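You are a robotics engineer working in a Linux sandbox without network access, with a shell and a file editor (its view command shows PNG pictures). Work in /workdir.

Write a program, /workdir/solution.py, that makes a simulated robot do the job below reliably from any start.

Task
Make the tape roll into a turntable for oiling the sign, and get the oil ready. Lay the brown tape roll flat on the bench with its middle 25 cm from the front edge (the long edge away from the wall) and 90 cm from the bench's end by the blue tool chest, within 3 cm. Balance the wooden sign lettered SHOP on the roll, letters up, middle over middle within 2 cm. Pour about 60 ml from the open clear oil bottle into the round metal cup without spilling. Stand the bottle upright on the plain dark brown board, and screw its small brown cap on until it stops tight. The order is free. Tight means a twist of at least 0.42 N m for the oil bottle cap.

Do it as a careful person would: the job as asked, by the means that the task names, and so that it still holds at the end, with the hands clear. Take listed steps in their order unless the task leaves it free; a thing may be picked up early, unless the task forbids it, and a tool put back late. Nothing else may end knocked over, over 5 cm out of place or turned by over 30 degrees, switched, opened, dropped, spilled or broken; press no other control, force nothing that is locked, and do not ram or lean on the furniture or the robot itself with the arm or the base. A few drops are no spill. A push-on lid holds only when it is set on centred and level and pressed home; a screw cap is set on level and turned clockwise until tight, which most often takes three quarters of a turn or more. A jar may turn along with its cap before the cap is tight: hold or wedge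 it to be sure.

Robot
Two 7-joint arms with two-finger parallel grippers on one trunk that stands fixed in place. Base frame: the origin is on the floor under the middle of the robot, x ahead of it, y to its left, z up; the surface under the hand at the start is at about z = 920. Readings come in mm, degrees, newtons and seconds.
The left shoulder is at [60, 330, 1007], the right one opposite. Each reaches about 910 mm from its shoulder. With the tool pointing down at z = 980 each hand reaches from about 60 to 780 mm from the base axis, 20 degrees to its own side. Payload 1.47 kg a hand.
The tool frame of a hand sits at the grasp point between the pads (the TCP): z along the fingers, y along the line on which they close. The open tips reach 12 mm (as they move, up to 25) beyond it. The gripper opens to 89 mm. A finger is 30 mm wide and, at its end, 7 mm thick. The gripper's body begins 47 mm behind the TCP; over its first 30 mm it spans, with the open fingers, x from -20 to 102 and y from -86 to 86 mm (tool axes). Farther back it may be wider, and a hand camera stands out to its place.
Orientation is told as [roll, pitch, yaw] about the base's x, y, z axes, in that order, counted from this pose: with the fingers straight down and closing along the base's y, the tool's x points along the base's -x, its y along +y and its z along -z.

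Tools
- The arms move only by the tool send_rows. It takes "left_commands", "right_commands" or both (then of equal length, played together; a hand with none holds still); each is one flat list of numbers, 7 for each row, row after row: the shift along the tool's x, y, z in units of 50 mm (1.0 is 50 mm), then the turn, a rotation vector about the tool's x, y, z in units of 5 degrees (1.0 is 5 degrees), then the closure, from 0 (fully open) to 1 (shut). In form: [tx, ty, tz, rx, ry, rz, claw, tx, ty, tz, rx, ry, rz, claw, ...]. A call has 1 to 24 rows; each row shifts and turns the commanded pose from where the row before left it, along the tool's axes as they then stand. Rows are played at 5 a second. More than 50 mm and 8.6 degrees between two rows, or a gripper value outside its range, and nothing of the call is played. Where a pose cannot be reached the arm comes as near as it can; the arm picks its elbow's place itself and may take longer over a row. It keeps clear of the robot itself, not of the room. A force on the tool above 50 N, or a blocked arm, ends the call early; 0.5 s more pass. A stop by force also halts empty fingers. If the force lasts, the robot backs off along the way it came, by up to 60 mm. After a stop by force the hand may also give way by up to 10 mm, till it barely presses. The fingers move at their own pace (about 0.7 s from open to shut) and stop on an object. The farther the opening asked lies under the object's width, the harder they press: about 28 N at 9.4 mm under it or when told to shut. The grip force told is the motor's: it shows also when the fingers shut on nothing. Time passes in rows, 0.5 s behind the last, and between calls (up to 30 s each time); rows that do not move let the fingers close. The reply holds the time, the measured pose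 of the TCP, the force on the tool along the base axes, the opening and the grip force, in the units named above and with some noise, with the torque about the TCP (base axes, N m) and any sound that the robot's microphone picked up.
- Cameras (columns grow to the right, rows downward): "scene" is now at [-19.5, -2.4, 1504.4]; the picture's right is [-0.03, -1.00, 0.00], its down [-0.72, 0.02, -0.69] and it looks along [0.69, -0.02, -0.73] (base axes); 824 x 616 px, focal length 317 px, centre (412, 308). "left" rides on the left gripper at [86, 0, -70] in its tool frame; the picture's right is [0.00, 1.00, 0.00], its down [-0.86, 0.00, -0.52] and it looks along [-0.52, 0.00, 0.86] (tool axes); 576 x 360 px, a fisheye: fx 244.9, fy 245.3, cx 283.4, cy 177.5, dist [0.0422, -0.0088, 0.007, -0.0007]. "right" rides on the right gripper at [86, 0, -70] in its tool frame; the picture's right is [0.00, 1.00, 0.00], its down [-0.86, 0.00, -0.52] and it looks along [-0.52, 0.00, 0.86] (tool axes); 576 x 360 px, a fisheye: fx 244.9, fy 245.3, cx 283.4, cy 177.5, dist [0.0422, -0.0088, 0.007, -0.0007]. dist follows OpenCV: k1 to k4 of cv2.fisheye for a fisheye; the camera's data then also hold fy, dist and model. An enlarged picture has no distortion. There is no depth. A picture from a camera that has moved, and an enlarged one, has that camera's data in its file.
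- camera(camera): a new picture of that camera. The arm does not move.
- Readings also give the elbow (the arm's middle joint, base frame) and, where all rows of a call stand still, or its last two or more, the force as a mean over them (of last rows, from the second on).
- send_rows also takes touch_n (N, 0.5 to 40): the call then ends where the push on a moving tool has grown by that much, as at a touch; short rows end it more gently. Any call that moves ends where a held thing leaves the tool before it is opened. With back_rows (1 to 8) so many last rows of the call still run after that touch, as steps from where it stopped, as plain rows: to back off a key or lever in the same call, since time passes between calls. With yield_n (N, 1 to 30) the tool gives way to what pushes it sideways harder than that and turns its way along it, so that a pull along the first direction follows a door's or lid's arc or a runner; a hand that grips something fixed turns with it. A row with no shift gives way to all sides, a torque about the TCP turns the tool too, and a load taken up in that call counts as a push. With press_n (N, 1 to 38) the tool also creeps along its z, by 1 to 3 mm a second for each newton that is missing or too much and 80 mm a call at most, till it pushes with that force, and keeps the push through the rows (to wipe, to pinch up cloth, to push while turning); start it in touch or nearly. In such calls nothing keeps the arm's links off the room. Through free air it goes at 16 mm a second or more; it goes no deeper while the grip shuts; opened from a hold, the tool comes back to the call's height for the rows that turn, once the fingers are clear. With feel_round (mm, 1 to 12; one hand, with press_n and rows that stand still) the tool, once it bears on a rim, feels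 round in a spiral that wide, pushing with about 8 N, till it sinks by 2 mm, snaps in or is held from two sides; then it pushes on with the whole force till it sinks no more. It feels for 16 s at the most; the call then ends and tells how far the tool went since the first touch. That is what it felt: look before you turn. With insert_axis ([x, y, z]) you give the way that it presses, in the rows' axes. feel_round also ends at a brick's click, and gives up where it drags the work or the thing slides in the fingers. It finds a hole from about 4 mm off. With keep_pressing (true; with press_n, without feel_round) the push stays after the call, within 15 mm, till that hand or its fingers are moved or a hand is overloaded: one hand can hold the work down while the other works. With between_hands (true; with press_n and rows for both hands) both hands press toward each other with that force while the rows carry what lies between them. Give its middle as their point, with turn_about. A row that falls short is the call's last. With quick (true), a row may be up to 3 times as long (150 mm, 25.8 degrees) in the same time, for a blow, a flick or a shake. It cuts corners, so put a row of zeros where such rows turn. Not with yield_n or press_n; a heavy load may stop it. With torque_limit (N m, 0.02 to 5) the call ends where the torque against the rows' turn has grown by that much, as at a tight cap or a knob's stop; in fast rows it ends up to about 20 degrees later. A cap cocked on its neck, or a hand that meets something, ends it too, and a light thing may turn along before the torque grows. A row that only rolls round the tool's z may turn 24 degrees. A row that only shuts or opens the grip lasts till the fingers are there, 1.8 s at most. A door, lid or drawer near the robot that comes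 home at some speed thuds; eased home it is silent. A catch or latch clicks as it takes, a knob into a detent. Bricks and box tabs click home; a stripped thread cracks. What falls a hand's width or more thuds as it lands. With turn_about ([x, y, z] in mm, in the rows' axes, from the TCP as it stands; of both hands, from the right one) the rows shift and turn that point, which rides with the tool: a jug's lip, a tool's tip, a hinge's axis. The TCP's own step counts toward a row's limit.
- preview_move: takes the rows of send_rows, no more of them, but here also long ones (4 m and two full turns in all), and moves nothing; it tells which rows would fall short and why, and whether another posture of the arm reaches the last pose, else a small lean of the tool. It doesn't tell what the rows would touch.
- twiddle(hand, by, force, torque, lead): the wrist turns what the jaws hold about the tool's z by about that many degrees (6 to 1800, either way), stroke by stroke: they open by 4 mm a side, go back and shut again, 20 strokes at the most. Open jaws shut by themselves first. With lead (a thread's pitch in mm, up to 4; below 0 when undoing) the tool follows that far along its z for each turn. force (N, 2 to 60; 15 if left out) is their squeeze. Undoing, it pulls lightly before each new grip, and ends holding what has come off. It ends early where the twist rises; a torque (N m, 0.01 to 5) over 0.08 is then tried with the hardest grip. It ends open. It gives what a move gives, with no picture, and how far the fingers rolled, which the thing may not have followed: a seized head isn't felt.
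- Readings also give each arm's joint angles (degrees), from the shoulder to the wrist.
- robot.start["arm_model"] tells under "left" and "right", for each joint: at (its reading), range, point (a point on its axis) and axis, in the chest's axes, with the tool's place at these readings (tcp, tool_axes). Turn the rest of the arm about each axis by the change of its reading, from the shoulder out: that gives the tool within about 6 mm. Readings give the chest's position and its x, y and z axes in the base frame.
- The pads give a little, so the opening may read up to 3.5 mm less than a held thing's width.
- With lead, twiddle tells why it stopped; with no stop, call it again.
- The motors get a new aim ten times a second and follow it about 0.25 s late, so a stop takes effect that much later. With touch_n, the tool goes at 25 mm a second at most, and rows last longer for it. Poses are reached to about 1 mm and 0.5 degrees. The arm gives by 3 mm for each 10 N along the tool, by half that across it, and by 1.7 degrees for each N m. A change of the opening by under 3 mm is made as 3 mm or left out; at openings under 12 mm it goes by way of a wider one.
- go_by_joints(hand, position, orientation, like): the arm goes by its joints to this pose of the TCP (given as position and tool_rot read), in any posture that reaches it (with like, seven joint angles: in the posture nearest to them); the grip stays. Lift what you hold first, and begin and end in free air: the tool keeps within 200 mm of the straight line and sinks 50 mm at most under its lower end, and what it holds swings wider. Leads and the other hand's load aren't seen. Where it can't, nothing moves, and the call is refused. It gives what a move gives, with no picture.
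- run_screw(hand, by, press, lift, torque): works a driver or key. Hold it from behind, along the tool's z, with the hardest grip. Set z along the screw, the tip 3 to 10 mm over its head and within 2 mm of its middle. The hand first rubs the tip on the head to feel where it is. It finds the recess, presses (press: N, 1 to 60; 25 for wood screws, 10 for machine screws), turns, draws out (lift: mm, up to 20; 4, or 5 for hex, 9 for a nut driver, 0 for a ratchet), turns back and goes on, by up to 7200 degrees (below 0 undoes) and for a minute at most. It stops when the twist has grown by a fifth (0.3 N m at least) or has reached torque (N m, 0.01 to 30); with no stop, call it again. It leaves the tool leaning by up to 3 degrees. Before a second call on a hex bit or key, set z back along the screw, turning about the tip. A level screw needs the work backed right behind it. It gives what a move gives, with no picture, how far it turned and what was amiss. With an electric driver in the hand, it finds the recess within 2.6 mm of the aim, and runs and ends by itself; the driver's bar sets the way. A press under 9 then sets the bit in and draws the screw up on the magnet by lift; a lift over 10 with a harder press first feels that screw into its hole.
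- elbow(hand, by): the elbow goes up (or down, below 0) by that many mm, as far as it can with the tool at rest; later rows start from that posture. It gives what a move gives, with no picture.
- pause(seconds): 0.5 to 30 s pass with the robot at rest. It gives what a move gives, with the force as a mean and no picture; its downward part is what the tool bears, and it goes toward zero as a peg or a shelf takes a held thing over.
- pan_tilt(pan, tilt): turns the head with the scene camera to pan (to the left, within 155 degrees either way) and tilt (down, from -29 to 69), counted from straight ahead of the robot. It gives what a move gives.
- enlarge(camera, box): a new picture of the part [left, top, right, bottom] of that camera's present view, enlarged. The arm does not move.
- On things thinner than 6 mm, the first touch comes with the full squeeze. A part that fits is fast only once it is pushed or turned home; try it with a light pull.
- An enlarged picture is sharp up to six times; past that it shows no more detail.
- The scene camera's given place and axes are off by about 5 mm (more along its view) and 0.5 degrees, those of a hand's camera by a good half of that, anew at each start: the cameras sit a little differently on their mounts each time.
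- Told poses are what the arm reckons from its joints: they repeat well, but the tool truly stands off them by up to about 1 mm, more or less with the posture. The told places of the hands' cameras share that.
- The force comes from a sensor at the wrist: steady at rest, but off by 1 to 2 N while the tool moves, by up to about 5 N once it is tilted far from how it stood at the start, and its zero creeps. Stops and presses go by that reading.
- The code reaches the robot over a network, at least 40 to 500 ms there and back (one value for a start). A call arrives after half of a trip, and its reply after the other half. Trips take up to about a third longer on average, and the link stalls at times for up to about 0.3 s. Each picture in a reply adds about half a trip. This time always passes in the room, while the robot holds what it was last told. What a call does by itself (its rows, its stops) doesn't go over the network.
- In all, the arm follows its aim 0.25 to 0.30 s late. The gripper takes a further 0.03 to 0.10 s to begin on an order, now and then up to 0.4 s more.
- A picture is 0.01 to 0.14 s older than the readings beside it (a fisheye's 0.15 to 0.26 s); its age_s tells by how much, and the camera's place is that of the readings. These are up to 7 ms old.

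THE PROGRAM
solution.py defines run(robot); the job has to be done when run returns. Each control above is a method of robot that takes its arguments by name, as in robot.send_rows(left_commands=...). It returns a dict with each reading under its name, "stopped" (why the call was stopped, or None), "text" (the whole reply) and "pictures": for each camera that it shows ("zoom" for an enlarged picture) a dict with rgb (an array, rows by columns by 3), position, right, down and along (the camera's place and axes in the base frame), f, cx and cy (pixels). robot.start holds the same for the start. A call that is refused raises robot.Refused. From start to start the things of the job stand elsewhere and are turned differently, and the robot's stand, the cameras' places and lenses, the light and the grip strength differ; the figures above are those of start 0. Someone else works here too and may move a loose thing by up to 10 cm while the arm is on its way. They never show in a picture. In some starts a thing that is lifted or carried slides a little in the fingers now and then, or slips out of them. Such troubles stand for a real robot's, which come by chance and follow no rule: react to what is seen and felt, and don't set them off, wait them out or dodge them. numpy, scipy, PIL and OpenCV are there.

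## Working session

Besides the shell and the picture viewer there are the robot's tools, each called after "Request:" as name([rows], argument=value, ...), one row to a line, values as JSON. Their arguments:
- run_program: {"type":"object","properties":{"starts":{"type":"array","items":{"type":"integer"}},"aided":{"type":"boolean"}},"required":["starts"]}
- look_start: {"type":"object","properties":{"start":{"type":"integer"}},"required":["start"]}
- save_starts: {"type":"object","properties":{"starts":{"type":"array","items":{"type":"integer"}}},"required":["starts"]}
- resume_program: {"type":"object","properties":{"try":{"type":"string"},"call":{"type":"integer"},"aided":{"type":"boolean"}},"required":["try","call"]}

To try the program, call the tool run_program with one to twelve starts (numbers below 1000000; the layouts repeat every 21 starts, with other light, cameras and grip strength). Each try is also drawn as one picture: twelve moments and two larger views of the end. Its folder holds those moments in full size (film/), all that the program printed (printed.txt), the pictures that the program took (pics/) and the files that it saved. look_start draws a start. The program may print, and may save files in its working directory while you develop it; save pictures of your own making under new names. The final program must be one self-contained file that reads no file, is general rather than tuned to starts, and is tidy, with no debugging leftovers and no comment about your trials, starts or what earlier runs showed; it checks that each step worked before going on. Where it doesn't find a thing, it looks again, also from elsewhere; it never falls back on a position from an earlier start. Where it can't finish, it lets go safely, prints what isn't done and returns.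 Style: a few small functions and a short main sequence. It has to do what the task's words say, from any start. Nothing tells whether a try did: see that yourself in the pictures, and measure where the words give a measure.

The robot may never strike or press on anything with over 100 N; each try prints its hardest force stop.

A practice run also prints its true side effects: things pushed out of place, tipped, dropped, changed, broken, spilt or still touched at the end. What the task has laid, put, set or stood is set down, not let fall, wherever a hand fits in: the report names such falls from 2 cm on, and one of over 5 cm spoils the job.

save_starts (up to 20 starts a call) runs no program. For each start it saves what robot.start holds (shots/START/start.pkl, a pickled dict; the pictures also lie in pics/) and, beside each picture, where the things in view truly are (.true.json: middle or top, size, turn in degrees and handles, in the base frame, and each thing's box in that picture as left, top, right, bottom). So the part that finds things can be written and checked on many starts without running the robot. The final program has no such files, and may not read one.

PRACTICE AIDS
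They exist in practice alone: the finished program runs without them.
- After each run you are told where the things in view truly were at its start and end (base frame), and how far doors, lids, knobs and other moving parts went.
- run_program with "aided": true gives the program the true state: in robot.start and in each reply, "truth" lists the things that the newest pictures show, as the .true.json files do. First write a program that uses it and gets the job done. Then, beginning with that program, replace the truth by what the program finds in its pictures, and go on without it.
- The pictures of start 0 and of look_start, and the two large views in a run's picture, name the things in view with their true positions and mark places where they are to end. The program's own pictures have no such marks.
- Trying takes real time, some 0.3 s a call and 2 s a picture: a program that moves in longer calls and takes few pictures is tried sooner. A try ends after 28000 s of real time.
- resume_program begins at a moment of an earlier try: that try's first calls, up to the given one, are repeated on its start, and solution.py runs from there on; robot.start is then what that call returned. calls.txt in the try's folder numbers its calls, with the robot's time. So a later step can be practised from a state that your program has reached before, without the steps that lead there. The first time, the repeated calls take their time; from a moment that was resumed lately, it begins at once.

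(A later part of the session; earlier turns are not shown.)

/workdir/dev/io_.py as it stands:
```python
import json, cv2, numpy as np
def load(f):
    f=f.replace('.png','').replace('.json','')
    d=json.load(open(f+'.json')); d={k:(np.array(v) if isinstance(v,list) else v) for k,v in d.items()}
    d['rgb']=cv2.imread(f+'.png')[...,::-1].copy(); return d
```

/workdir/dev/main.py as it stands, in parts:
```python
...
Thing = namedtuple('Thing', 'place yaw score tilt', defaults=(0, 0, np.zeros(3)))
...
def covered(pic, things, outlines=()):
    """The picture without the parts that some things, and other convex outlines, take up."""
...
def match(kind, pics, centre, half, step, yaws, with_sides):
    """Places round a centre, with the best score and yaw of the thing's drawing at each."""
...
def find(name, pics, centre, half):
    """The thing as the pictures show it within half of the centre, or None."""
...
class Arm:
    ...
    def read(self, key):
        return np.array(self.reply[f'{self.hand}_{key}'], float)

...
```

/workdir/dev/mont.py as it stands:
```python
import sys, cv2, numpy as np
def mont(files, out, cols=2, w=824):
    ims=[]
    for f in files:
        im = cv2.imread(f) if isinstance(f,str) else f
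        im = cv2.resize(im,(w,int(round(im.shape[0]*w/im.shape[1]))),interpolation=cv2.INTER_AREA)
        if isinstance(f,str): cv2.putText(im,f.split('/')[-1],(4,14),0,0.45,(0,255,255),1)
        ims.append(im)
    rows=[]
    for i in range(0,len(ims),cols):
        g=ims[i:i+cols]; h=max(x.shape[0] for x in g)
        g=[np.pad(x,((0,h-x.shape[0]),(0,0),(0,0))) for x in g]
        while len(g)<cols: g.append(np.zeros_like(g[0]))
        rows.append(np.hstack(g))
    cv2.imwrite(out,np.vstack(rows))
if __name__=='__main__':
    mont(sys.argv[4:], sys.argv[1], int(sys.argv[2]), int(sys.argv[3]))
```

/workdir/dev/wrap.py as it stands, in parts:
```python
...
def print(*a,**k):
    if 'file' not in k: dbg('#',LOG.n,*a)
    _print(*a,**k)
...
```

Request:
run_program(starts=[0,1,2,3,4,6,56,33], aided=true)

```text
start 0: the program ran to its end; ended at 310 s after 158 calls; force stops 0; side effects: none; picture: runs/032_start0/film.png
truly, at the start (base frame, mm): tape roll middle [371.0, -196.0, 937.0], turned 95.0 degrees; bench wing top top [820.0, 130.0, 920.0], turned -90.0 degrees; engraved shop sign middle [751.0, -344.0, 929.0], turned -90.0 degrees; finishing oil bottle middle [692.0, -133.0, 1004.0], turned 15.0 degrees; oil cup middle [482.0, 329.0, 950.0], turned 3.0 degrees; walnut blank middle [675.0, 54.0, 929.0], turned 4.0 degrees; oil bottle cap middle [450.0, -60.0, 928.0], turned -90.0 degrees; sanding block middle [685.0, 255.0, 935.0], turned -18.0 degrees
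truly, at the end (base frame, mm): tape roll middle [371.0, -196.0, 937.0], turned 95.0 degrees; bench wing top top [820.0, 130.0, 920.0], turned -90.0 degrees; engraved shop sign middle [751.0, -344.0, 929.0], turned -90.0 degrees; finishing oil bottle middle [672.0, 54.0, 1022.0], turned 22.0 degrees; oil cup middle [482.0, 329.0, 950.0], turned 3.0 degrees; walnut blank middle [675.0, 54.0, 929.0], turned 4.0 degrees; rubber stamp middle [650.0, 475.0, 959.0], turned -78.0 degrees; job card middle [660.0, 620.0, 920.0], turned -97.0 degrees; sponge middle [675.0, 365.0, 936.0]
measure_bench done 
find_things done 
_skip done 
screw_cap_on done 
stand_on_board: the capped bottle slid in the fingers
stand_on_board done 
_skip done 
_skip done 
The job is done.

start 1: the program ran to its end; ended at 219 s after 124 calls; force stops 0; side effects: none; picture: runs/032_start1/film.png
truly, at the start (base frame, mm): tape roll middle [380.0, -229.0, 937.0], turned 2.0 degrees; bench wing top top [770.0, 180.0, 920.0], turned -90.0 degrees; engraved shop sign middle [596.0, -304.0, 929.0], turned -90.0 degrees; finishing oil bottle middle [412.0, -115.0, 1004.0], turned 153.0 degrees; oil cup middle [470.0, 414.0, 950.0], turned 22.0 degrees; walnut blank middle [599.0, 80.0, 929.0], turned -68.0 degrees; oil bottle cap middle [400.0, -10.0, 928.0], turned -90.0 degrees; sanding block middle [635.0, 305.0, 935.0], turned -18.0 degrees
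truly, at the end (base frame, mm): tape roll middle [380.0, -229.0, 937.0], turned 2.0 degrees; bench wing top top [770.0, 180.0, 920.0], turned -90.0 degrees; engraved shop sign middle [596.0, -304.0, 929.0], turned -90.0 degrees; finishing oil bottle middle [603.0, 79.0, 1022.0], turned -177.0 degrees; oil cup middle [470.0, 414.0, 950.0], turned 22.0 degrees; walnut blank middle [599.0, 80.0, 929.0], turned -68.0 degrees; rubber stamp middle [600.0, 525.0, 959.0], turned -78.0 degrees; sponge middle [625.0, 415.0, 936.0]; job card middle [610.0, 670.0, 920.0], turned -97.0 degrees; bench brush middle [735.0, 440.0, 959.0], turned -88.0 degrees; sanding block middle [635.0, 305.0, 935.0], turned -18.0 degrees
measure_bench done 
find_things done 
_skip done 
screw_cap_on done 
stand_on_board done 
_skip done 
_skip done 
The job is done.

start 2: the program ran to its end; ended at 316 s after 169 calls; force stops 0; side effects: none; picture: runs/032_start2/film.png
truly, at the start (base frame, mm): tape roll middle [517.0, -258.0, 937.0], turned 96.0 degrees; bench wing top top [770.0, 180.0, 920.0], turned -90.0 degrees; engraved shop sign middle [630.0, -367.0, 929.0], turned -90.0 degrees; finishing oil bottle middle [318.0, 9.0, 1004.0], turned 89.0 degrees; oil cup middle [393.0, 227.0, 950.0], turned -173.0 degrees; walnut blank middle [552.0, 69.0, 929.0], turned 87.0 degrees; oil bottle cap middle [400.0, -10.0, 928.0], turned -90.0 degrees
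truly, at the end (base frame, mm): tape roll middle [517.0, -258.0, 937.0], turned 96.0 degrees; bench wing top top [770.0, 180.0, 920.0], turned -90.0 degrees; engraved shop sign middle [630.0, -367.0, 929.0], turned -90.0 degrees; finishing oil bottle middle [550.0, 67.0, 1022.0], turned 128.0 degrees; oil cup middle [393.0, 227.0, 950.0], turned -173.0 degrees; walnut blank middle [552.0, 69.0, 929.0], turned 87.0 degrees; rubber stamp middle [600.0, 525.0, 959.0], turned -78.0 degrees; sponge middle [625.0, 415.0, 936.0]; job card middle [610.0, 670.0, 920.0], turned -97.0 degrees; bench brush middle [735.0, 440.0, 959.0], turned -88.0 degrees; sanding block middle [635.0, 305.0, 935.0], turned -18.0 degrees
measure_bench done 
find_things done 
_skip done 
screw_cap_on: the bottle slid in the fingers
screw_cap_on done 
stand_on_board done 
_skip done 
_skip done 
The job is done.

start 3: the program ran to its end; ended at 203 s after 102 calls; force stops 0; side effects: none; picture: runs/032_start3/film.png
truly, at the start (base frame, mm): tape roll middle [439.0, -153.0, 937.0], turned 90.0 degrees; bench wing top top [820.0, 130.0, 920.0], turned -90.0 degrees; engraved shop sign middle [735.0, -363.0, 929.0], turned -90.0 degrees; finishing oil bottle middle [455.0, 38.0, 1004.0], turned -30.0 degrees; oil cup middle [527.0, 365.0, 950.0], turned 7.0 degrees; walnut blank middle [670.0, 115.0, 929.0], turned -84.0 degrees; oil bottle cap middle [450.0, -60.0, 928.0], turned -90.0 degrees
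truly, at the end (base frame, mm): tape roll middle [439.0, -153.0, 937.0], turned 90.0 degrees; bench wing top top [820.0, 130.0, 920.0], turned -90.0 degrees; engraved shop sign middle [735.0, -363.0, 929.0], turned -90.0 degrees; finishing oil bottle middle [670.0, 116.0, 1022.0], turned -4.0 degrees; oil cup middle [527.0, 365.0, 950.0], turned 7.0 degrees; walnut blank middle [670.0, 115.0, 929.0], turned -84.0 degrees; rubber stamp middle [650.0, 475.0, 959.0], turned -78.0 degrees; job card middle [660.0, 620.0, 920.0], turned -97.0 degrees; sponge middle [675.0, 365.0, 936.0]
measure_bench done 
find_things done 
_skip done 
screw_cap_on done 
stand_on_board done 
_skip done 
_skip done 
The job is done.

start 4: the program ran to its end; ended at 403 s after 181 calls; force stops 0; side effects: none; picture: runs/032_start4/film.png
truly, at the start (base frame, mm): tape roll middle [363.0, -207.0, 937.0], turned -95.0 degrees; bench wing top top [720.0, 130.0, 920.0], turned -90.0 degrees; engraved shop sign middle [579.0, -316.0, 929.0], turned -90.0 degrees; finishing oil bottle middle [301.0, 66.0, 1004.0], turned -18.0 degrees; oil cup middle [430.0, 237.0, 950.0], turned -132.0 degrees; walnut blank middle [593.0, -8.0, 929.0], turned -175.0 degrees; oil bottle cap middle [350.0, -60.0, 928.0], turned -90.0 degrees
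truly, at the end (base frame, mm): tape roll middle [363.0, -207.0, 937.0], turned -95.0 degrees; bench wing top top [720.0, 130.0, 920.0], turned -90.0 degrees; engraved shop sign middle [579.0, -316.0, 929.0], turned -90.0 degrees; finishing oil bottle middle [594.0, -8.0, 1022.0], turned 41.0 degrees; oil cup middle [430.0, 237.0, 950.0], turned -132.0 degrees; walnut blank middle [593.0, -8.0, 929.0], turned -175.0 degrees; rubber stamp middle [550.0, 475.0, 959.0], turned -78.0 degrees; job card middle [560.0, 620.0, 920.0], turned -97.0 degrees; sponge middle [575.0, 365.0, 936.0]; bench brush middle [685.0, 390.0, 959.0], turned -88.0 degrees; sanding block middle [585.0, 255.0, 935.0], turned -18.0 degrees; ink pad middle [735.0, 615.0, 928.0], turned -90.0 degrees
measure_bench done 
find_things done 
_skip done 
screw_cap_on: the cap did not go onto the neck
screw_cap_on done 
stand_on_board done 
_skip done 
_skip done 
The job is done.

start 6: the program ran to its end; ended at 393 s after 208 calls; force stops 0; side effects: none; picture: runs/032_start6/film.png
truly, at the start (base frame, mm): tape roll middle [489.0, -270.0, 937.0], turned 6.0 degrees; bench wing top top [770.0, 130.0, 920.0], turned -90.0 degrees; engraved shop sign middle [714.0, -183.0, 929.0], turned -90.0 degrees; finishing oil bottle middle [437.0, 31.0, 1004.0], turned -77.0 degrees; oil cup middle [476.0, 374.0, 950.0], turned -110.0 degrees; walnut blank middle [612.0, 70.0, 929.0], turned 141.0 degrees; oil bottle cap middle [400.0, -60.0, 928.0], turned -90.0 degrees
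truly, at the end (base frame, mm): tape roll middle [489.0, -270.0, 937.0], turned 6.0 degrees; bench wing top top [770.0, 130.0, 920.0], turned -90.0 degrees; engraved shop sign middle [714.0, -183.0, 929.0], turned -90.0 degrees; finishing oil bottle middle [618.0, 70.0, 1022.0], turned -43.0 degrees; oil cup middle [476.0, 374.0, 950.0], turned -110.0 degrees; walnut blank middle [612.0, 70.0, 929.0], turned 141.0 degrees; rubber stamp middle [600.0, 475.0, 959.0], turned -78.0 degrees; job card middle [610.0, 620.0, 920.0], turned -97.0 degrees; sponge middle [625.0, 365.0, 936.0]; bench brush middle [735.0, 390.0, 959.0], turned -88.0 degrees
measure_bench done 
find_things done 
_skip done 
screw_cap_on: the cap did not go onto the neck
screw_cap_on done 
stand_on_board done 
_skip done 
_skip done 
The job is done.

start 56: the program ran to its end; ended at 229 s after 131 calls; force stops 0; side effects: none; picture: runs/032_start56/film.png
truly, at the start (base frame, mm): tape roll middle [468.0, -228.0, 937.0], turned 174.0 degrees; bench wing top top [820.0, 130.0, 920.0], turned -90.0 degrees; engraved shop sign middle [657.0, -399.0, 929.0], turned -90.0 degrees; finishing oil bottle middle [369.0, 167.0, 1004.0], turned 100.0 degrees; oil cup middle [534.0, 220.0, 950.0], turned -53.0 degrees; walnut blank middle [690.0, 29.0, 929.0], turned -119.0 degrees; oil bottle cap middle [450.0, -60.0, 928.0], turned -90.0 degrees; sanding block middle [685.0, 255.0, 935.0], turned -18.0 degrees
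truly, at the end (base frame, mm): tape roll middle [468.0, -228.0, 937.0], turned 174.0 degrees; bench wing top top [820.0, 130.0, 920.0], turned -90.0 degrees; engraved shop sign middle [657.0, -399.0, 929.0], turned -90.0 degrees; finishing oil bottle middle [698.0, 25.0, 1022.0], turned 146.0 degrees; oil cup middle [534.0, 220.0, 950.0], turned -53.0 degrees; walnut blank middle [690.0, 29.0, 929.0], turned -119.0 degrees; rubber stamp middle [650.0, 475.0, 959.0], turned -78.0 degrees; job card middle [660.0, 620.0, 920.0], turned -97.0 degrees; sponge middle [675.0, 365.0, 936.0]
measure_bench done 
find_things done 
_skip done 
screw_cap_on done 
stand_on_board done 
_skip done 
_skip done 
The job is done.

start 33: the program ran to its end; ended at 214 s after 120 calls; force stops 0; side effects: none; picture: runs/032_start33/film.png
truly, at the start (base frame, mm): tape roll middle [421.0, -229.0, 937.0], turned -177.0 degrees; bench wing top top [770.0, 130.0, 920.0], turned -90.0 degrees; engraved shop sign middle [686.0, -299.0, 929.0], turned -90.0 degrees; finishing oil bottle middle [358.0, 49.0, 1004.0], turned 115.0 degrees; oil cup middle [536.0, 3.0, 950.0], turned 173.0 degrees; walnut blank middle [677.0, -54.0, 929.0], turned 88.0 degrees; oil bottle cap middle [400.0, -60.0, 928.0], turned -90.0 degrees
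truly, at the end (base frame, mm): tape roll middle [421.0, -229.0, 937.0], turned -177.0 degrees; bench wing top top [770.0, 130.0, 920.0], turned -90.0 degrees; engraved shop sign middle [686.0, -299.0, 929.0], turned -90.0 degrees; finishing oil bottle middle [677.0, -52.0, 1022.0], turned 172.0 degrees; oil cup middle [536.0, 3.0, 950.0], turned 173.0 degrees; walnut blank middle [677.0, -54.0, 929.0], turned 88.0 degrees; rubber stamp middle [600.0, 475.0, 959.0], turned -78.0 degrees; job card middle [610.0, 620.0, 920.0], turned -97.0 degrees; sponge middle [625.0, 365.0, 936.0]; bench brush middle [735.0, 390.0, 959.0], turned -88.0 degrees
measure_bench done 
find_things done 
_skip done 
screw_cap_on done 
stand_on_board done 
_skip done 
_skip done 
The job is done.
```

```bash
cd /workdir; for r in runs/032_*; do echo == $r; python - $r <<'E'
import sys,re
L=open(sys.argv[1]+'/debug.txt').read().split('\n'); cap=bot=None; out=[]
for l in L:
    m=re.match(r'\s+T oil bottle cap \[(.*?)\] (\S+) (\S+)',l)
    if m: cap=(m.group(1).replace('.0','').replace(',',''),m.group(3))
    m=re.match(r'\s+T finishing oil bottle \[(.*?)\] (\S+) (\S+)',l)
    if m: bot=(m.group(1).replace('.0','').replace(',',''),m.group(3))
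    if l.startswith('# neck'): out.append(l+' bottle %s'%(bot,))
    m=re.match(r'\s+(\d+) (send|twid) r \S+ \[(\S+) (\S+) (\S+)\] \[.*?\] \[.*?\] (\S+)(.*)',l)
    if m and float(m.group(5))>1085 and float(m.group(5))<1120 and ('stopped' in l or 'went' in l):
        out.append('  %s z%s g%s cap %s %s'%(m.group(1),m.group(5),m.group(6),cap,' '.join(re.findall(r'touch: \[.*?\]|rolled: \S+|gave up.{30}',l))))
print('\n'.join(out))
E
done
```

```text
== runs/032_start0
# neck [436.7  35.5 920. ] (3, 0) bottle ('438 35 1004', '0')
  96 z1112.7 g32.9 cap ('446 43 1100', '0') 
  99 z1108.9 g32.9 cap ('440 35 1096', '0') 
  100 z1099.5 g32.9 cap ('437 36 1087', '0') touch: [-2.8, 0.2, -9.5]
  103 z1101.5 g49.2 cap ('436 33 1084', '0') rolled: 243.0',
== runs/032_start1
# neck [470.3  58.4 920. ] (0, 3) bottle ('470 58 1004', '0')
  92 z1114.2 g33.5 cap ('477 67 1096', '1') 
  95 z1114.1 g33.5 cap ('471 60 1096', '1') 
  96 z1105.0 g33.5 cap ('468 59 1087', '1') touch: [-3.2, -1.5, -9.2]
  99 z1102.4 g50.4 cap ('469 59 1084', '0') rolled: 253.0',
== runs/032_start2
# neck [429.4  80.9 920. ] (-3, 0) bottle ('428 83 1004', '0')
  137 z1113.6 g33.3 cap ('432 89 1096', '1') 
  140 z1113.5 g33.3 cap ('426 82 1096', '0') 
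  141 z1104.1 g33.3 cap ('429 82 1087', '0') touch: [3.1, -0.4, -9.2]
  144 z1102.7 g50.5 cap ('429 82 1084', '0') rolled: 253.0',
== runs/032_start3
# neck [451.9  39.2 920. ] (0, -3) bottle ('453 38 1004', '0')
  67 z1114.1 g33.6 cap ('459 43 1096', '1') 
  70 z1113.9 g33.6 cap ('452 37 1096', '1') 
  71 z1104.6 g33.6 cap ('453 39 1087', '0') touch: [0.9, 2.6, -9.0]
  74 z1102.7 g50.4 cap ('453 39 1084', '0') rolled: 252.0',
== runs/032_start33
# neck [431.8  41.4 920. ] (0, 0) bottle ('431 41 1004', '1')
  82 z1114.4 g33.6 cap ('439 47 1096', '1') 
  85 z1114.5 g33.6 cap ('432 41 1096', '1') 
  86 z1104.9 g33.6 cap ('430 43 1087', '1') touch: [-2.6, 2.5, -9.4]
  89 z1102.5 g50.4 cap ('430 43 1084', '1') rolled: 264.0',
== runs/032_start4
# neck [442.7  -0.6 920. ] (4, 4) bottle ('443 -2 1004', '0')
  82 z1113.2 g32.9 cap ('454 10 1096', '0') 
  85 z1113.4 g32.9 cap ('447 3 1096', '0') 
  86 z1113.7 g32.9 cap ('446 -3 1096', '0') touch: [-0.7, -6.6, 0.1]
# neck [442.4  -0.4 920. ] (4, 4) bottle ('443 -2 1004', '0')
  148 z1113.4 g33.1 cap ('449 6 1097', '0') 
  151 z1112.4 g33.1 cap ('441 1 1096', '0') 
  152 z1103.2 g33.1 cap ('441 -2 1087', '1') touch: [-0.1, -3.5, -9.2]
  155 z1102.9 g49.7 cap ('442 -1 1084', '0') rolled: 267.0',
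== runs/032_start56
# neck [440.   31.4 920. ] (0, 0) bottle ('441 30 1004', '0')
  92 z1114.3 g33.1 cap ('447 39 1096', '0') 
  95 z1113.9 g33.1 cap ('440 32 1096', '1') 
  96 z1104.8 g33.1 cap ('441 29 1087', '1') touch: [0.3, -3.2, -9.1]
  99 z1102.7 g49.7 cap ('440 30 1084', '0') rolled: 266.0',
== runs/032_start6
# neck [448.4  18.5 920. ] (-7, -5) bottle ('449 19 1004', '0')
  86 z1113.6 g33.6 cap ('449 20 1096', '1') 
  89 z1113.7 g33.6 cap ('442 13 1096', '1') 
  90 z1113.7 g33.6 cap ('442 7 1096', '1') touch: [-0.6, -6.7, 0.0]
# neck [429.2  -1.8 920. ] (-7, -5) bottle ('429 -2 1004', '0')
  173 z1114.8 g33.6 cap ('436 6 1096', '0') 
  176 z1105.1 g33.6 cap ('429 -2 1087', '0') 
  179 z1103.0 g50.4 cap ('430 -2 1084', '0') rolled: 243.0',
```

```bash
cd /workdir; awk 'length>120{print FILENAME": "FNR": "length}' dev/main.py; cp dev/main.py dev/main_033.py; cp dev/main.py solution.py
```

```text
(no output)
```

Request:
run_program(starts=[70,71,72,73,74,75,76,77,78,79,80,81])

```text
start 70: the program ran to its end; ended at 372 s after 271 calls; force stops 0; side effects: none; picture: runs/033_start70/film.png
truly, at the start (base frame, mm): tape roll middle [482.0, -234.0, 937.0], turned 96.0 degrees; bench wing top top [720.0, 180.0, 920.0], turned -90.0 degrees; engraved shop sign middle [663.0, -159.0, 929.0], turned -90.0 degrees; finishing oil bottle middle [425.0, 121.0, 1004.0], turned 164.0 degrees; oil cup middle [376.0, 400.0, 950.0], turned 37.0 degrees; walnut blank middle [575.0, 92.0, 929.0], turned -177.0 degrees; oil bottle cap middle [350.0, -10.0, 928.0], turned -90.0 degrees; sanding block middle [585.0, 305.0, 935.0], turned -18.0 degrees
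truly, at the end (base frame, mm): tape roll middle [484.0, -90.0, 937.0], turned 101.0 degrees; bench wing top top [720.0, 180.0, 920.0], turned -90.0 degrees; engraved shop sign middle [486.0, -91.0, 964.0], turned -90.0 degrees; finishing oil bottle middle [579.0, 93.0, 1022.0], turned -169.0 degrees; oil cup middle [376.0, 400.0, 950.0], turned 37.0 degrees; walnut blank middle [575.0, 92.0, 929.0], turned -177.0 degrees; rubber stamp middle [550.0, 525.0, 959.0], turned -78.0 degrees; sponge middle [575.0, 415.0, 936.0]; job card middle [560.0, 670.0, 920.0], turned -97.0 degrees; bench brush middle [685.0, 440.0, 959.0], turned -88.0 degrees; sanding block middle [585.0, 305.0, 935.0], turned -18.0 degrees; ink pad middle [735.0, 665.0, 928.0], turned -90.0 degrees
measure_bench done 
find_things done 
pour_oil done 57 ml
screw_cap_on done 
stand_on_board done 
lay_tape: the fingers came down on something at the tape
lay_tape done 
balance_sign done 
The job is done.

start 71: the program ran to its end; ended at 472 s after 258 calls; force stops 0; side effects: none; picture: runs/033_start71/film.png
truly, at the start (base frame, mm): tape roll middle [320.0, -171.0, 937.0], turned 179.0 degrees; bench wing top top [770.0, 130.0, 920.0], turned -90.0 degrees; engraved shop sign middle [532.0, -314.0, 929.0], turned -90.0 degrees; finishing oil bottle middle [658.0, -54.0, 1004.0], turned 65.0 degrees; oil cup middle [486.0, 392.0, 950.0], turned 30.0 degrees; walnut blank middle [460.0, 158.0, 929.0], turned 129.0 degrees; oil bottle cap middle [400.0, -60.0, 928.0], turned -90.0 degrees; sanding block middle [635.0, 255.0, 935.0], turned -18.0 degrees; sponge middle [625.0, 365.0, 936.0]
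truly, at the end (base frame, mm): tape roll middle [543.0, -140.0, 937.0], turned 180.0 degrees; bench wing top top [770.0, 130.0, 920.0], turned -90.0 degrees; engraved shop sign middle [549.0, -141.0, 964.0], turned -90.0 degrees; finishing oil bottle middle [464.0, 158.0, 1022.0], turned 45.0 degrees; oil cup middle [486.0, 392.0, 950.0], turned 30.0 degrees; walnut blank middle [460.0, 158.0, 929.0], turned 129.0 degrees; rubber stamp middle [600.0, 475.0, 959.0], turned -78.0 degrees; job card middle [610.0, 620.0, 920.0], turned -97.0 degrees; oil bottle cap middle [464.0, 158.0, 1101.0], turned -15.0 degrees; sponge middle [625.0, 365.0, 936.0]; bench brush middle [735.0, 390.0, 959.0], turned -88.0 degrees
measure_bench done 
find_things done 
pour_oil done 59 ml
screw_cap_on done 
stand_on_board done 
lay_tape done 
balance_sign done 
The job is done.

start 72: the program ran to its end; ended at 451 s after 293 calls; force stops 0; side effects: none; picture: runs/033_start72/film.png
truly, at the start (base frame, mm): tape roll middle [401.0, -223.0, 937.0], turned -179.0 degrees; bench wing top top [820.0, 130.0, 920.0], turned -90.0 degrees; engraved shop sign middle [734.0, -154.0, 929.0], turned -90.0 degrees; finishing oil bottle middle [550.0, 252.0, 1004.0], turned 145.0 degrees; oil cup middle [409.0, 332.0, 950.0], turned -8.0 degrees; walnut blank middle [721.0, 70.0, 929.0], turned 13.0 degrees; oil bottle cap middle [450.0, -60.0, 928.0], turned -90.0 degrees
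truly, at the end (base frame, mm): tape roll middle [581.0, -146.0, 937.0], turned -178.0 degrees; bench wing top top [820.0, 130.0, 920.0], turned -90.0 degrees; engraved shop sign middle [577.0, -144.0, 964.0], turned -88.0 degrees; finishing oil bottle middle [714.0, 74.0, 1022.0], turned 150.0 degrees; oil cup middle [409.0, 332.0, 950.0], turned -8.0 degrees; walnut blank middle [721.0, 70.0, 929.0], turned 13.0 degrees; rubber stamp middle [650.0, 475.0, 959.0], turned -78.0 degrees; job card middle [660.0, 620.0, 920.0], turned -97.0 degrees; sponge middle [675.0, 365.0, 936.0]
measure_bench done 
find_things done 
pour_oil done 58 ml
screw_cap_on done 
stand_on_board done 
lay_tape done 
balance_sign: the fingers did not close on the sign
freeing the right hand: the right hand did not come clear
balance_sign done 
The job is done.

start 73: the program ran to its end; ended at 361 s after 260 calls; force stops 0; side effects: none; picture: runs/033_start73/film.png
truly, at the start (base frame, mm): tape roll middle [403.0, -346.0, 937.0], turned 87.0 degrees; bench wing top top [770.0, 80.0, 920.0], turned -90.0 degrees; engraved shop sign middle [696.0, -497.0, 929.0], turned -90.0 degrees; finishing oil bottle middle [401.0, -19.0, 1004.0], turned 40.0 degrees; oil cup middle [467.0, 250.0, 950.0], turned -115.0 degrees; walnut blank middle [649.0, 12.0, 929.0], turned 138.0 degrees; oil bottle cap middle [400.0, -110.0, 928.0], turned -90.0 degrees; sanding block middle [635.0, 205.0, 935.0], turned -18.0 degrees
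truly, at the end (base frame, mm): tape roll middle [540.0, -190.0, 937.0], turned 87.0 degrees; bench wing top top [770.0, 80.0, 920.0], turned -90.0 degrees; engraved shop sign middle [549.0, -187.0, 964.0], turned -90.0 degrees; finishing oil bottle middle [660.0, 12.0, 1022.0], turned 81.0 degrees; oil cup middle [467.0, 250.0, 950.0], turned -115.0 degrees; walnut blank middle [649.0, 12.0, 929.0], turned 138.0 degrees; rubber stamp middle [600.0, 425.0, 959.0], turned -78.0 degrees; job card middle [610.0, 570.0, 920.0], turned -97.0 degrees; sponge middle [625.0, 315.0, 936.0]
measure_bench done 
find_things done 
pour_oil done 57 ml
screw_cap_on done 
stand_on_board done 
lay_tape done 
balance_sign done 
The job is done.

start 74: the program ran to its end; ended at 833 s after 369 calls; force stops 0; side effects: none; picture: runs/033_start74/film.png
truly, at the start (base frame, mm): tape roll middle [353.0, -252.0, 937.0], turned 173.0 degrees; bench wing top top [770.0, 180.0, 920.0], turned -90.0 degrees; engraved shop sign middle [708.0, -142.0, 929.0], turned -90.0 degrees; finishing oil bottle middle [374.0, 188.0, 1004.0], turned 46.0 degrees; oil cup middle [395.0, 363.0, 950.0], turned -120.0 degrees; walnut blank middle [674.0, 131.0, 929.0], turned -88.0 degrees; oil bottle cap middle [400.0, -10.0, 928.0], turned -90.0 degrees
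truly, at the end (base frame, mm): tape roll middle [534.0, -94.0, 937.0], turned 173.0 degrees; bench wing top top [770.0, 180.0, 920.0], turned -90.0 degrees; engraved shop sign middle [529.0, -93.0, 964.0], turned -90.0 degrees; finishing oil bottle middle [660.0, 124.0, 1022.0], turned 91.0 degrees; oil cup middle [395.0, 363.0, 950.0], turned -120.0 degrees; walnut blank middle [674.0, 131.0, 929.0], turned -88.0 degrees; rubber stamp middle [600.0, 525.0, 959.0], turned -78.0 degrees; sponge middle [625.0, 415.0, 936.0]; job card middle [610.0, 670.0, 920.0], turned -97.0 degrees; bench brush middle [735.0, 440.0, 959.0], turned -88.0 degrees; sanding block middle [635.0, 305.0, 935.0], turned -18.0 degrees
measure_bench done 
find_things done 
pour_oil done 60 ml
screw_cap_on done 
stand_on_board: the bottle is not wholly on the board
stand_on_board: the hand met something on its way to the bottle
stand_on_board: the hand met something on its way to the bottle
stand_on_board: the capped bottle slid in the fingers
stand_on_board: the bottle is not wholly on the board
stand_on_board: the hand met something on its way to the bottle
lay_tape done 
balance_sign done 
Not done: stand on board

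start 75: the program ran to its end; ended at 531 s after 342 calls; force stops 0; side effects: none; picture: runs/033_start75/film.png
truly, at the start (base frame, mm): tape roll middle [421.0, -229.0, 937.0], turned -177.0 degrees; bench wing top top [770.0, 130.0, 920.0], turned -90.0 degrees; engraved shop sign middle [686.0, -299.0, 929.0], turned -90.0 degrees; finishing oil bottle middle [358.0, 49.0, 1004.0], turned 115.0 degrees; oil cup middle [536.0, 3.0, 950.0], turned 173.0 degrees; walnut blank middle [677.0, -54.0, 929.0], turned 88.0 degrees; oil bottle cap middle [400.0, -60.0, 928.0], turned -90.0 degrees
truly, at the end (base frame, mm): tape roll middle [531.0, -142.0, 937.0], turned -176.0 degrees; bench wing top top [770.0, 130.0, 920.0], turned -90.0 degrees; engraved shop sign middle [532.0, -143.0, 964.0], turned -40.0 degrees; finishing oil bottle middle [681.0, -58.0, 1022.0], turned 173.0 degrees; oil cup middle [536.0, 3.0, 950.0], turned 173.0 degrees; walnut blank middle [677.0, -54.0, 929.0], turned 88.0 degrees; rubber stamp middle [600.0, 475.0, 959.0], turned -78.0 degrees; job card middle [610.0, 620.0, 920.0], turned -97.0 degrees; sponge middle [625.0, 365.0, 936.0]; bench brush middle [735.0, 390.0, 959.0], turned -88.0 degrees
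measure_bench done 
find_things done 
pour_oil done 56 ml
screw_cap_on done 
stand_on_board done 
lay_tape: the tape has been moved
lay_tape: the tape has been moved
lay_tape: the tape has been moved
lay_tape: the tape has been moved
lay_tape done 
balance_sign done 
The job is done.

start 76: the program ran to its end; ended at 503 s after 311 calls; force stops 0; side effects: none; picture: runs/033_start76/film.png
truly, at the start (base frame, mm): tape roll middle [506.0, -307.0, 937.0], turned 95.0 degrees; bench wing top top [820.0, 130.0, 920.0], turned -90.0 degrees; engraved shop sign middle [692.0, -372.0, 929.0], turned -90.0 degrees; finishing oil bottle middle [573.0, -19.0, 1004.0], turned -164.0 degrees; oil cup middle [480.0, 390.0, 950.0], turned -129.0 degrees; walnut blank middle [753.0, -25.0, 929.0], turned 88.0 degrees; oil bottle cap middle [450.0, -60.0, 928.0], turned -90.0 degrees
truly, at the end (base frame, mm): tape roll middle [587.0, -140.0, 937.0], turned 95.0 degrees; bench wing top top [820.0, 130.0, 920.0], turned -90.0 degrees; engraved shop sign middle [585.0, -137.0, 964.0], turned -90.0 degrees; finishing oil bottle middle [747.0, -25.0, 1022.0], turned -147.0 degrees; oil cup middle [480.0, 390.0, 950.0], turned -129.0 degrees; walnut blank middle [753.0, -25.0, 929.0], turned 88.0 degrees; rubber stamp middle [650.0, 475.0, 959.0], turned -78.0 degrees; job card middle [660.0, 620.0, 920.0], turned -97.0 degrees; sponge middle [675.0, 365.0, 936.0]
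measure_bench done 
find_things done 
pour_oil done 59 ml
screw_cap_on: the fingers came down on the cap
screw_cap_on done 
stand_on_board done 
lay_tape done 
balance_sign done 
The job is done.

start 77: the program ran to its end; ended at 433 s after 271 calls; force stops 0; side effects: none; picture: runs/033_start77/film.png
truly, at the start (base frame, mm): tape roll middle [468.0, -228.0, 937.0], turned 174.0 degrees; bench wing top top [820.0, 130.0, 920.0], turned -90.0 degrees; engraved shop sign middle [657.0, -399.0, 929.0], turned -90.0 degrees; finishing oil bottle middle [369.0, 167.0, 1004.0], turned 100.0 degrees; oil cup middle [534.0, 220.0, 950.0], turned -53.0 degrees; walnut blank middle [690.0, 29.0, 929.0], turned -119.0 degrees; oil bottle cap middle [450.0, -60.0, 928.0], turned -90.0 degrees
truly, at the end (base frame, mm): tape roll middle [588.0, -138.0, 937.0], turned 174.0 degrees; bench wing top top [820.0, 130.0, 920.0], turned -90.0 degrees; engraved shop sign middle [587.0, -137.0, 964.0], turned -70.0 degrees; finishing oil bottle middle [690.0, 29.0, 1022.0], turned 169.0 degrees; oil cup middle [534.0, 220.0, 950.0], turned -53.0 degrees; walnut blank middle [690.0, 29.0, 929.0], turned -119.0 degrees; rubber stamp middle [650.0, 475.0, 959.0], turned -78.0 degrees; job card middle [660.0, 620.0, 920.0], turned -97.0 degrees; sponge middle [675.0, 365.0, 936.0]
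measure_bench done 
find_things done 
pour_oil done 59 ml
screw_cap_on done 
stand_on_board: the capped bottle slid in the fingers
stand_on_board done 
lay_tape done 
balance_sign done 
The job is done.

start 78: the program ran to its end; ended at 446 s after 260 calls; force stops 0; side effects: none; picture: runs/033_start78/film.png
truly, at the start (base frame, mm): tape roll middle [457.0, -306.0, 937.0], turned 176.0 degrees; bench wing top top [770.0, 80.0, 920.0], turned -90.0 degrees; engraved shop sign middle [673.0, -298.0, 929.0], turned -90.0 degrees; finishing oil bottle middle [490.0, 27.0, 1004.0], turned -153.0 degrees; oil cup middle [492.0, 358.0, 950.0], turned -66.0 degrees; walnut blank middle [677.0, 84.0, 929.0], turned 1.0 degrees; oil bottle cap middle [400.0, -110.0, 928.0], turned -90.0 degrees
truly, at the end (base frame, mm): tape roll middle [532.0, -194.0, 937.0], turned 176.0 degrees; bench wing top top [770.0, 80.0, 920.0], turned -90.0 degrees; engraved shop sign middle [534.0, -192.0, 964.0], turned -90.0 degrees; finishing oil bottle middle [683.0, 85.0, 1022.0], turned -124.0 degrees; oil cup middle [492.0, 358.0, 950.0], turned -66.0 degrees; walnut blank middle [677.0, 84.0, 929.0], turned 1.0 degrees; rubber stamp middle [600.0, 425.0, 959.0], turned -78.0 degrees; job card middle [610.0, 570.0, 920.0], turned -97.0 degrees; sponge middle [625.0, 315.0, 936.0]
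measure_bench done 
find_things done 
pour_oil done 60 ml
screw_cap_on done 
stand_on_board done 
lay_tape done 
balance_sign done 
The job is done.

start 79: the program ran to its end; ended at 480 s after 414 calls; force stops 0; side effects: none; picture: runs/033_start79/film.png
truly, at the start (base frame, mm): tape roll middle [370.0, -124.0, 937.0], turned -93.0 degrees; bench wing top top [720.0, 180.0, 920.0], turned -90.0 degrees; engraved shop sign middle [637.0, -71.0, 929.0], turned -90.0 degrees; finishing oil bottle middle [527.0, 44.0, 1004.0], turned -167.0 degrees; oil cup middle [324.0, 76.0, 950.0], turned 94.0 degrees; walnut blank middle [597.0, 164.0, 929.0], turned -171.0 degrees; oil bottle cap middle [350.0, -10.0, 928.0], turned -90.0 degrees; sanding block middle [585.0, 305.0, 935.0], turned -18.0 degrees; sponge middle [575.0, 415.0, 936.0]
truly, at the end (base frame, mm): tape roll middle [486.0, -91.0, 937.0], turned -93.0 degrees; bench wing top top [720.0, 180.0, 920.0], turned -90.0 degrees; engraved shop sign middle [488.0, -85.0, 964.0], turned -90.0 degrees; finishing oil bottle middle [601.0, 167.0, 1022.0], turned 169.0 degrees; oil cup middle [324.0, 76.0, 950.0], turned 94.0 degrees; walnut blank middle [597.0, 164.0, 929.0], turned -171.0 degrees; rubber stamp middle [550.0, 525.0, 959.0], turned -78.0 degrees; sponge middle [575.0, 415.0, 936.0]; job card middle [560.0, 670.0, 920.0], turned -97.0 degrees; bench brush middle [685.0, 440.0, 959.0], turned -88.0 degrees; sanding block middle [585.0, 305.0, 935.0], turned -18.0 degrees; oil bottle cap middle [601.0, 167.0, 1102.0], turned -124.0 degrees; ink pad middle [735.0, 665.0, 928.0], turned -90.0 degrees
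measure_bench done 
find_things done 
pour_oil: too little oil is in the cup
pour_oil done 56 ml
screw_cap_on done 
stand_on_board done 
lay_tape done 
balance_sign done 
The job is done.

start 80: the program ran to its end; ended at 620 s after 356 calls; force stops 0; side effects: none; picture: runs/033_start80/film.png
truly, at the start (base frame, mm): tape roll middle [451.0, -207.0, 937.0], turned -88.0 degrees; bench wing top top [770.0, 130.0, 920.0], turned -90.0 degrees; engraved shop sign middle [624.0, -183.0, 929.0], turned -90.0 degrees; finishing oil bottle middle [528.0, -7.0, 1004.0], turned -102.0 degrees; oil cup middle [428.0, 327.0, 950.0], turned 144.0 degrees; walnut blank middle [576.0, 125.0, 929.0], turned -174.0 degrees; oil bottle cap middle [400.0, -60.0, 928.0], turned -90.0 degrees; sanding block middle [635.0, 255.0, 935.0], turned -18.0 degrees; sponge middle [625.0, 365.0, 936.0]
truly, at the end (base frame, mm): tape roll middle [535.0, -131.0, 937.0], turned -125.0 degrees; bench wing top top [770.0, 130.0, 920.0], turned -90.0 degrees; engraved shop sign middle [537.0, -128.0, 964.0], turned -90.0 degrees; finishing oil bottle middle [576.0, 123.0, 1022.0], turned -58.0 degrees; oil cup middle [428.0, 327.0, 950.0], turned 144.0 degrees; walnut blank middle [576.0, 125.0, 929.0], turned -174.0 degrees; rubber stamp middle [600.0, 475.0, 959.0], turned -78.0 degrees; job card middle [610.0, 620.0, 920.0], turned -97.0 degrees; sponge middle [625.0, 365.0, 936.0]; bench brush middle [735.0, 390.0, 959.0], turned -88.0 degrees; oil bottle cap middle [576.0, 123.0, 1101.0], turned -132.0 degrees
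measure_bench done 
find_things done 
pour_oil done 61 ml
screw_cap_on: the bottle slid in the fingers
screw_cap_on done 
stand_on_board: the capped bottle slid in the fingers
stand_on_board done 
lay_tape: the fingers came down on something at the tape
lay_tape done 
balance_sign done 
The job is done.

start 81: the program ran to its end; ended at 369 s after 252 calls; force stops 0; side effects: none; picture: runs/033_start81/film.png
truly, at the start (base frame, mm): tape roll middle [375.0, -434.0, 937.0], turned -179.0 degrees; bench wing top top [770.0, 80.0, 920.0], turned -90.0 degrees; engraved shop sign middle [564.0, -390.0, 929.0], turned -90.0 degrees; finishing oil bottle middle [383.0, 116.0, 1004.0], turned 7.0 degrees; oil cup middle [419.0, 342.0, 950.0], turned 101.0 degrees; walnut blank middle [617.0, -21.0, 929.0], turned -138.0 degrees; sanding block middle [635.0, 205.0, 935.0], turned -18.0 degrees; oil bottle cap middle [400.0, -110.0, 928.0], turned -90.0 degrees; sponge middle [625.0, 315.0, 936.0]; bench brush middle [735.0, 340.0, 959.0], turned -88.0 degrees; maple plaque middle [840.0, 80.0, 929.0], turned -90.0 degrees; rubber stamp middle [600.0, 425.0, 959.0], turned -78.0 degrees
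truly, at the end (base frame, mm): tape roll middle [530.0, -181.0, 937.0], turned -179.0 degrees; bench wing top top [770.0, 80.0, 920.0], turned -90.0 degrees; engraved shop sign middle [527.0, -184.0, 964.0], turned -60.0 degrees; finishing oil bottle middle [613.0, -21.0, 1022.0], turned 43.0 degrees; oil cup middle [419.0, 342.0, 950.0], turned 101.0 degrees; walnut blank middle [617.0, -21.0, 929.0], turned -138.0 degrees; rubber stamp middle [600.0, 425.0, 959.0], turned -78.0 degrees; job card middle [610.0, 570.0, 920.0], turned -97.0 degrees; sponge middle [625.0, 315.0, 936.0]
measure_bench done 
find_things done 
pour_oil done 60 ml
screw_cap_on done 
stand_on_board done 
lay_tape done 
balance_sign done 
The job is done.
```

```bash
cd /workdir/dev; cat > picmap.py <<'E'
import sys,glob; sys.path.insert(0,'/workdir/dev')
from io_ import load
def picmap(run):
    run='/workdir/runs/'+run
    calls=[l.split() for l in open(run+'/calls.txt') if l[:1].isdigit()]
    enl=[int(c[0]) for c in calls if c[3]=='enlarge']; cam=[int(c[0]) for c in calls if c[3]=='camera']
    zs=sorted(glob.glob(run+'/pics/*_zoom.png'))
    ps=[f for f in sorted(glob.glob(run+'/pics/*.png')) if 'zoom' not in f and '/000_' not in f]
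    assert len(enl)==len(zs) and len(cam)==len(ps)
    return {**dict(zip(enl,zs)),**dict(zip(cam,ps))},calls
if __name__=='__main__':
    Z,calls=picmap(sys.argv[1]); a,b=int(sys.argv[2]),int(sys.argv[3]); t=0
    for c in calls:
        n=int(c[0])
        if a<=n<=b: print(f"{n}:{Z[n].split('/')[-1][:5] if n in Z else c[3][:2]+'%.0f'%(float(c[1])-t)}",end=' ')
        t=float(c[1])
    print()
E
grep -n twiddle ../runs/033_start74/calls.txt; python picmap.py 033_start74 165 235
```

```text
170:170 306.3 s twiddle
165:se1 166:se1 167:se3 168:se1 169:se1 170:tw26 171:se2 172:se2 173:se2 174:se2 175:go3 176:208_z 177:se3 178:210_l 179:se2 180:212_l 181:se2 182:215_l 183:se2 184:217_l 185:se2 186:219_l 187:220_z 188:se2 189:se3 190:se2 191:se3 192:go2 193:227_z 194:228_z 195:229_z 196:se3 197:se1 198:233_z 199:234_z 200:235_z 201:236_z 202:237_z 203:238_z 204:go10 205:se6 206:se3 207:243_z 208:se11 209:245_z 210:se9 211:se1 212:se4 213:se1 214:go2 215:252_z 216:253_z 217:254_z 218:255_z 219:256_z 220:257_z 221:go9 222:se6 223:se3 224:262_z 225:se10 226:265_z 227:se8 228:se1 229:se3 230:se1 231:go3 232:271_z 233:272_z 234:273_z 235:275_z 
```

```bash
cd /workdir/dev; python - <<'E'
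from main import *; from io_ import load
R='/workdir/runs/033_start74/pics/'
for n,name,c in ((208,'board',(674,131)),(220,'board',(674,131)),(227,'capped bottle',(670,128)),(228,'capped bottle',(670,128)),(229,'board',(674,131)),(229,'capped bottle',(670,128)),(235,'board',(674,131))):
    p=load(R+f'{n}_zoom.png'); c=np.array([*c,920.+18*(name!='board')])
    print(n,name,find(name,[p],c,120))
    if name=='board' and n>225:
        b=find('capped bottle',[p],np.array([670,128,938.]),120)
        print('    covered',find(name,[covered(p,{'capped bottle':b,'cup':Thing(np.array([395,363,920.]))})],c,120))
E
cd ../runs/033_start74/pics; python /workdir/dev/mont.py /tmp/m.png 3 480 208_zoom.png 220_zoom.png 227_zoom.png 229_zoom.png 243_zoom.png 245_zoom.png
```

```text
208 board None
220 board Thing(place=array([647.86725465, 138.56564951, 920.        ]), yaw=np.float64(93.0), score=np.float32(0.37399325), tilt=array([0., 0., 0.]))
227 capped bottle Thing(place=array([626.02649905, 140.46861069, 938.        ]), yaw=np.float64(-4.5), score=np.float32(0.29831278), tilt=array([0., 0., 0.]))
228 capped bottle Thing(place=array([626.19489111, 140.50532568, 938.        ]), yaw=np.float64(-4.5), score=np.float32(0.29467344), tilt=array([0., 0., 0.]))
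229 board Thing(place=array([647.96863381, 138.29569595, 920.        ]), yaw=np.float64(91.5), score=np.float32(0.36100724), tilt=array([0., 0., 0.]))
    covered Thing(place=array([648.6139234 , 138.36855991, 920.        ]), yaw=np.float64(91.5), score=np.float32(0.43362117), tilt=array([0., 0., 0.]))
229 capped bottle Thing(place=array([626.35842642, 140.56959732, 938.        ]), yaw=np.float64(-4.5), score=np.float32(0.2782344), tilt=array([0., 0., 0.]))
235 board Thing(place=array([647.90303454, 138.20542809, 920.        ]), yaw=np.float64(93.0), score=np.float32(0.3594385), tilt=array([0., 0., 0.]))
    covered Thing(place=array([648.61851852, 138.26029356, 920.        ]), yaw=np.float64(91.5), score=np.float32(0.4291525), tilt=array([0., 0., 0.]))
```

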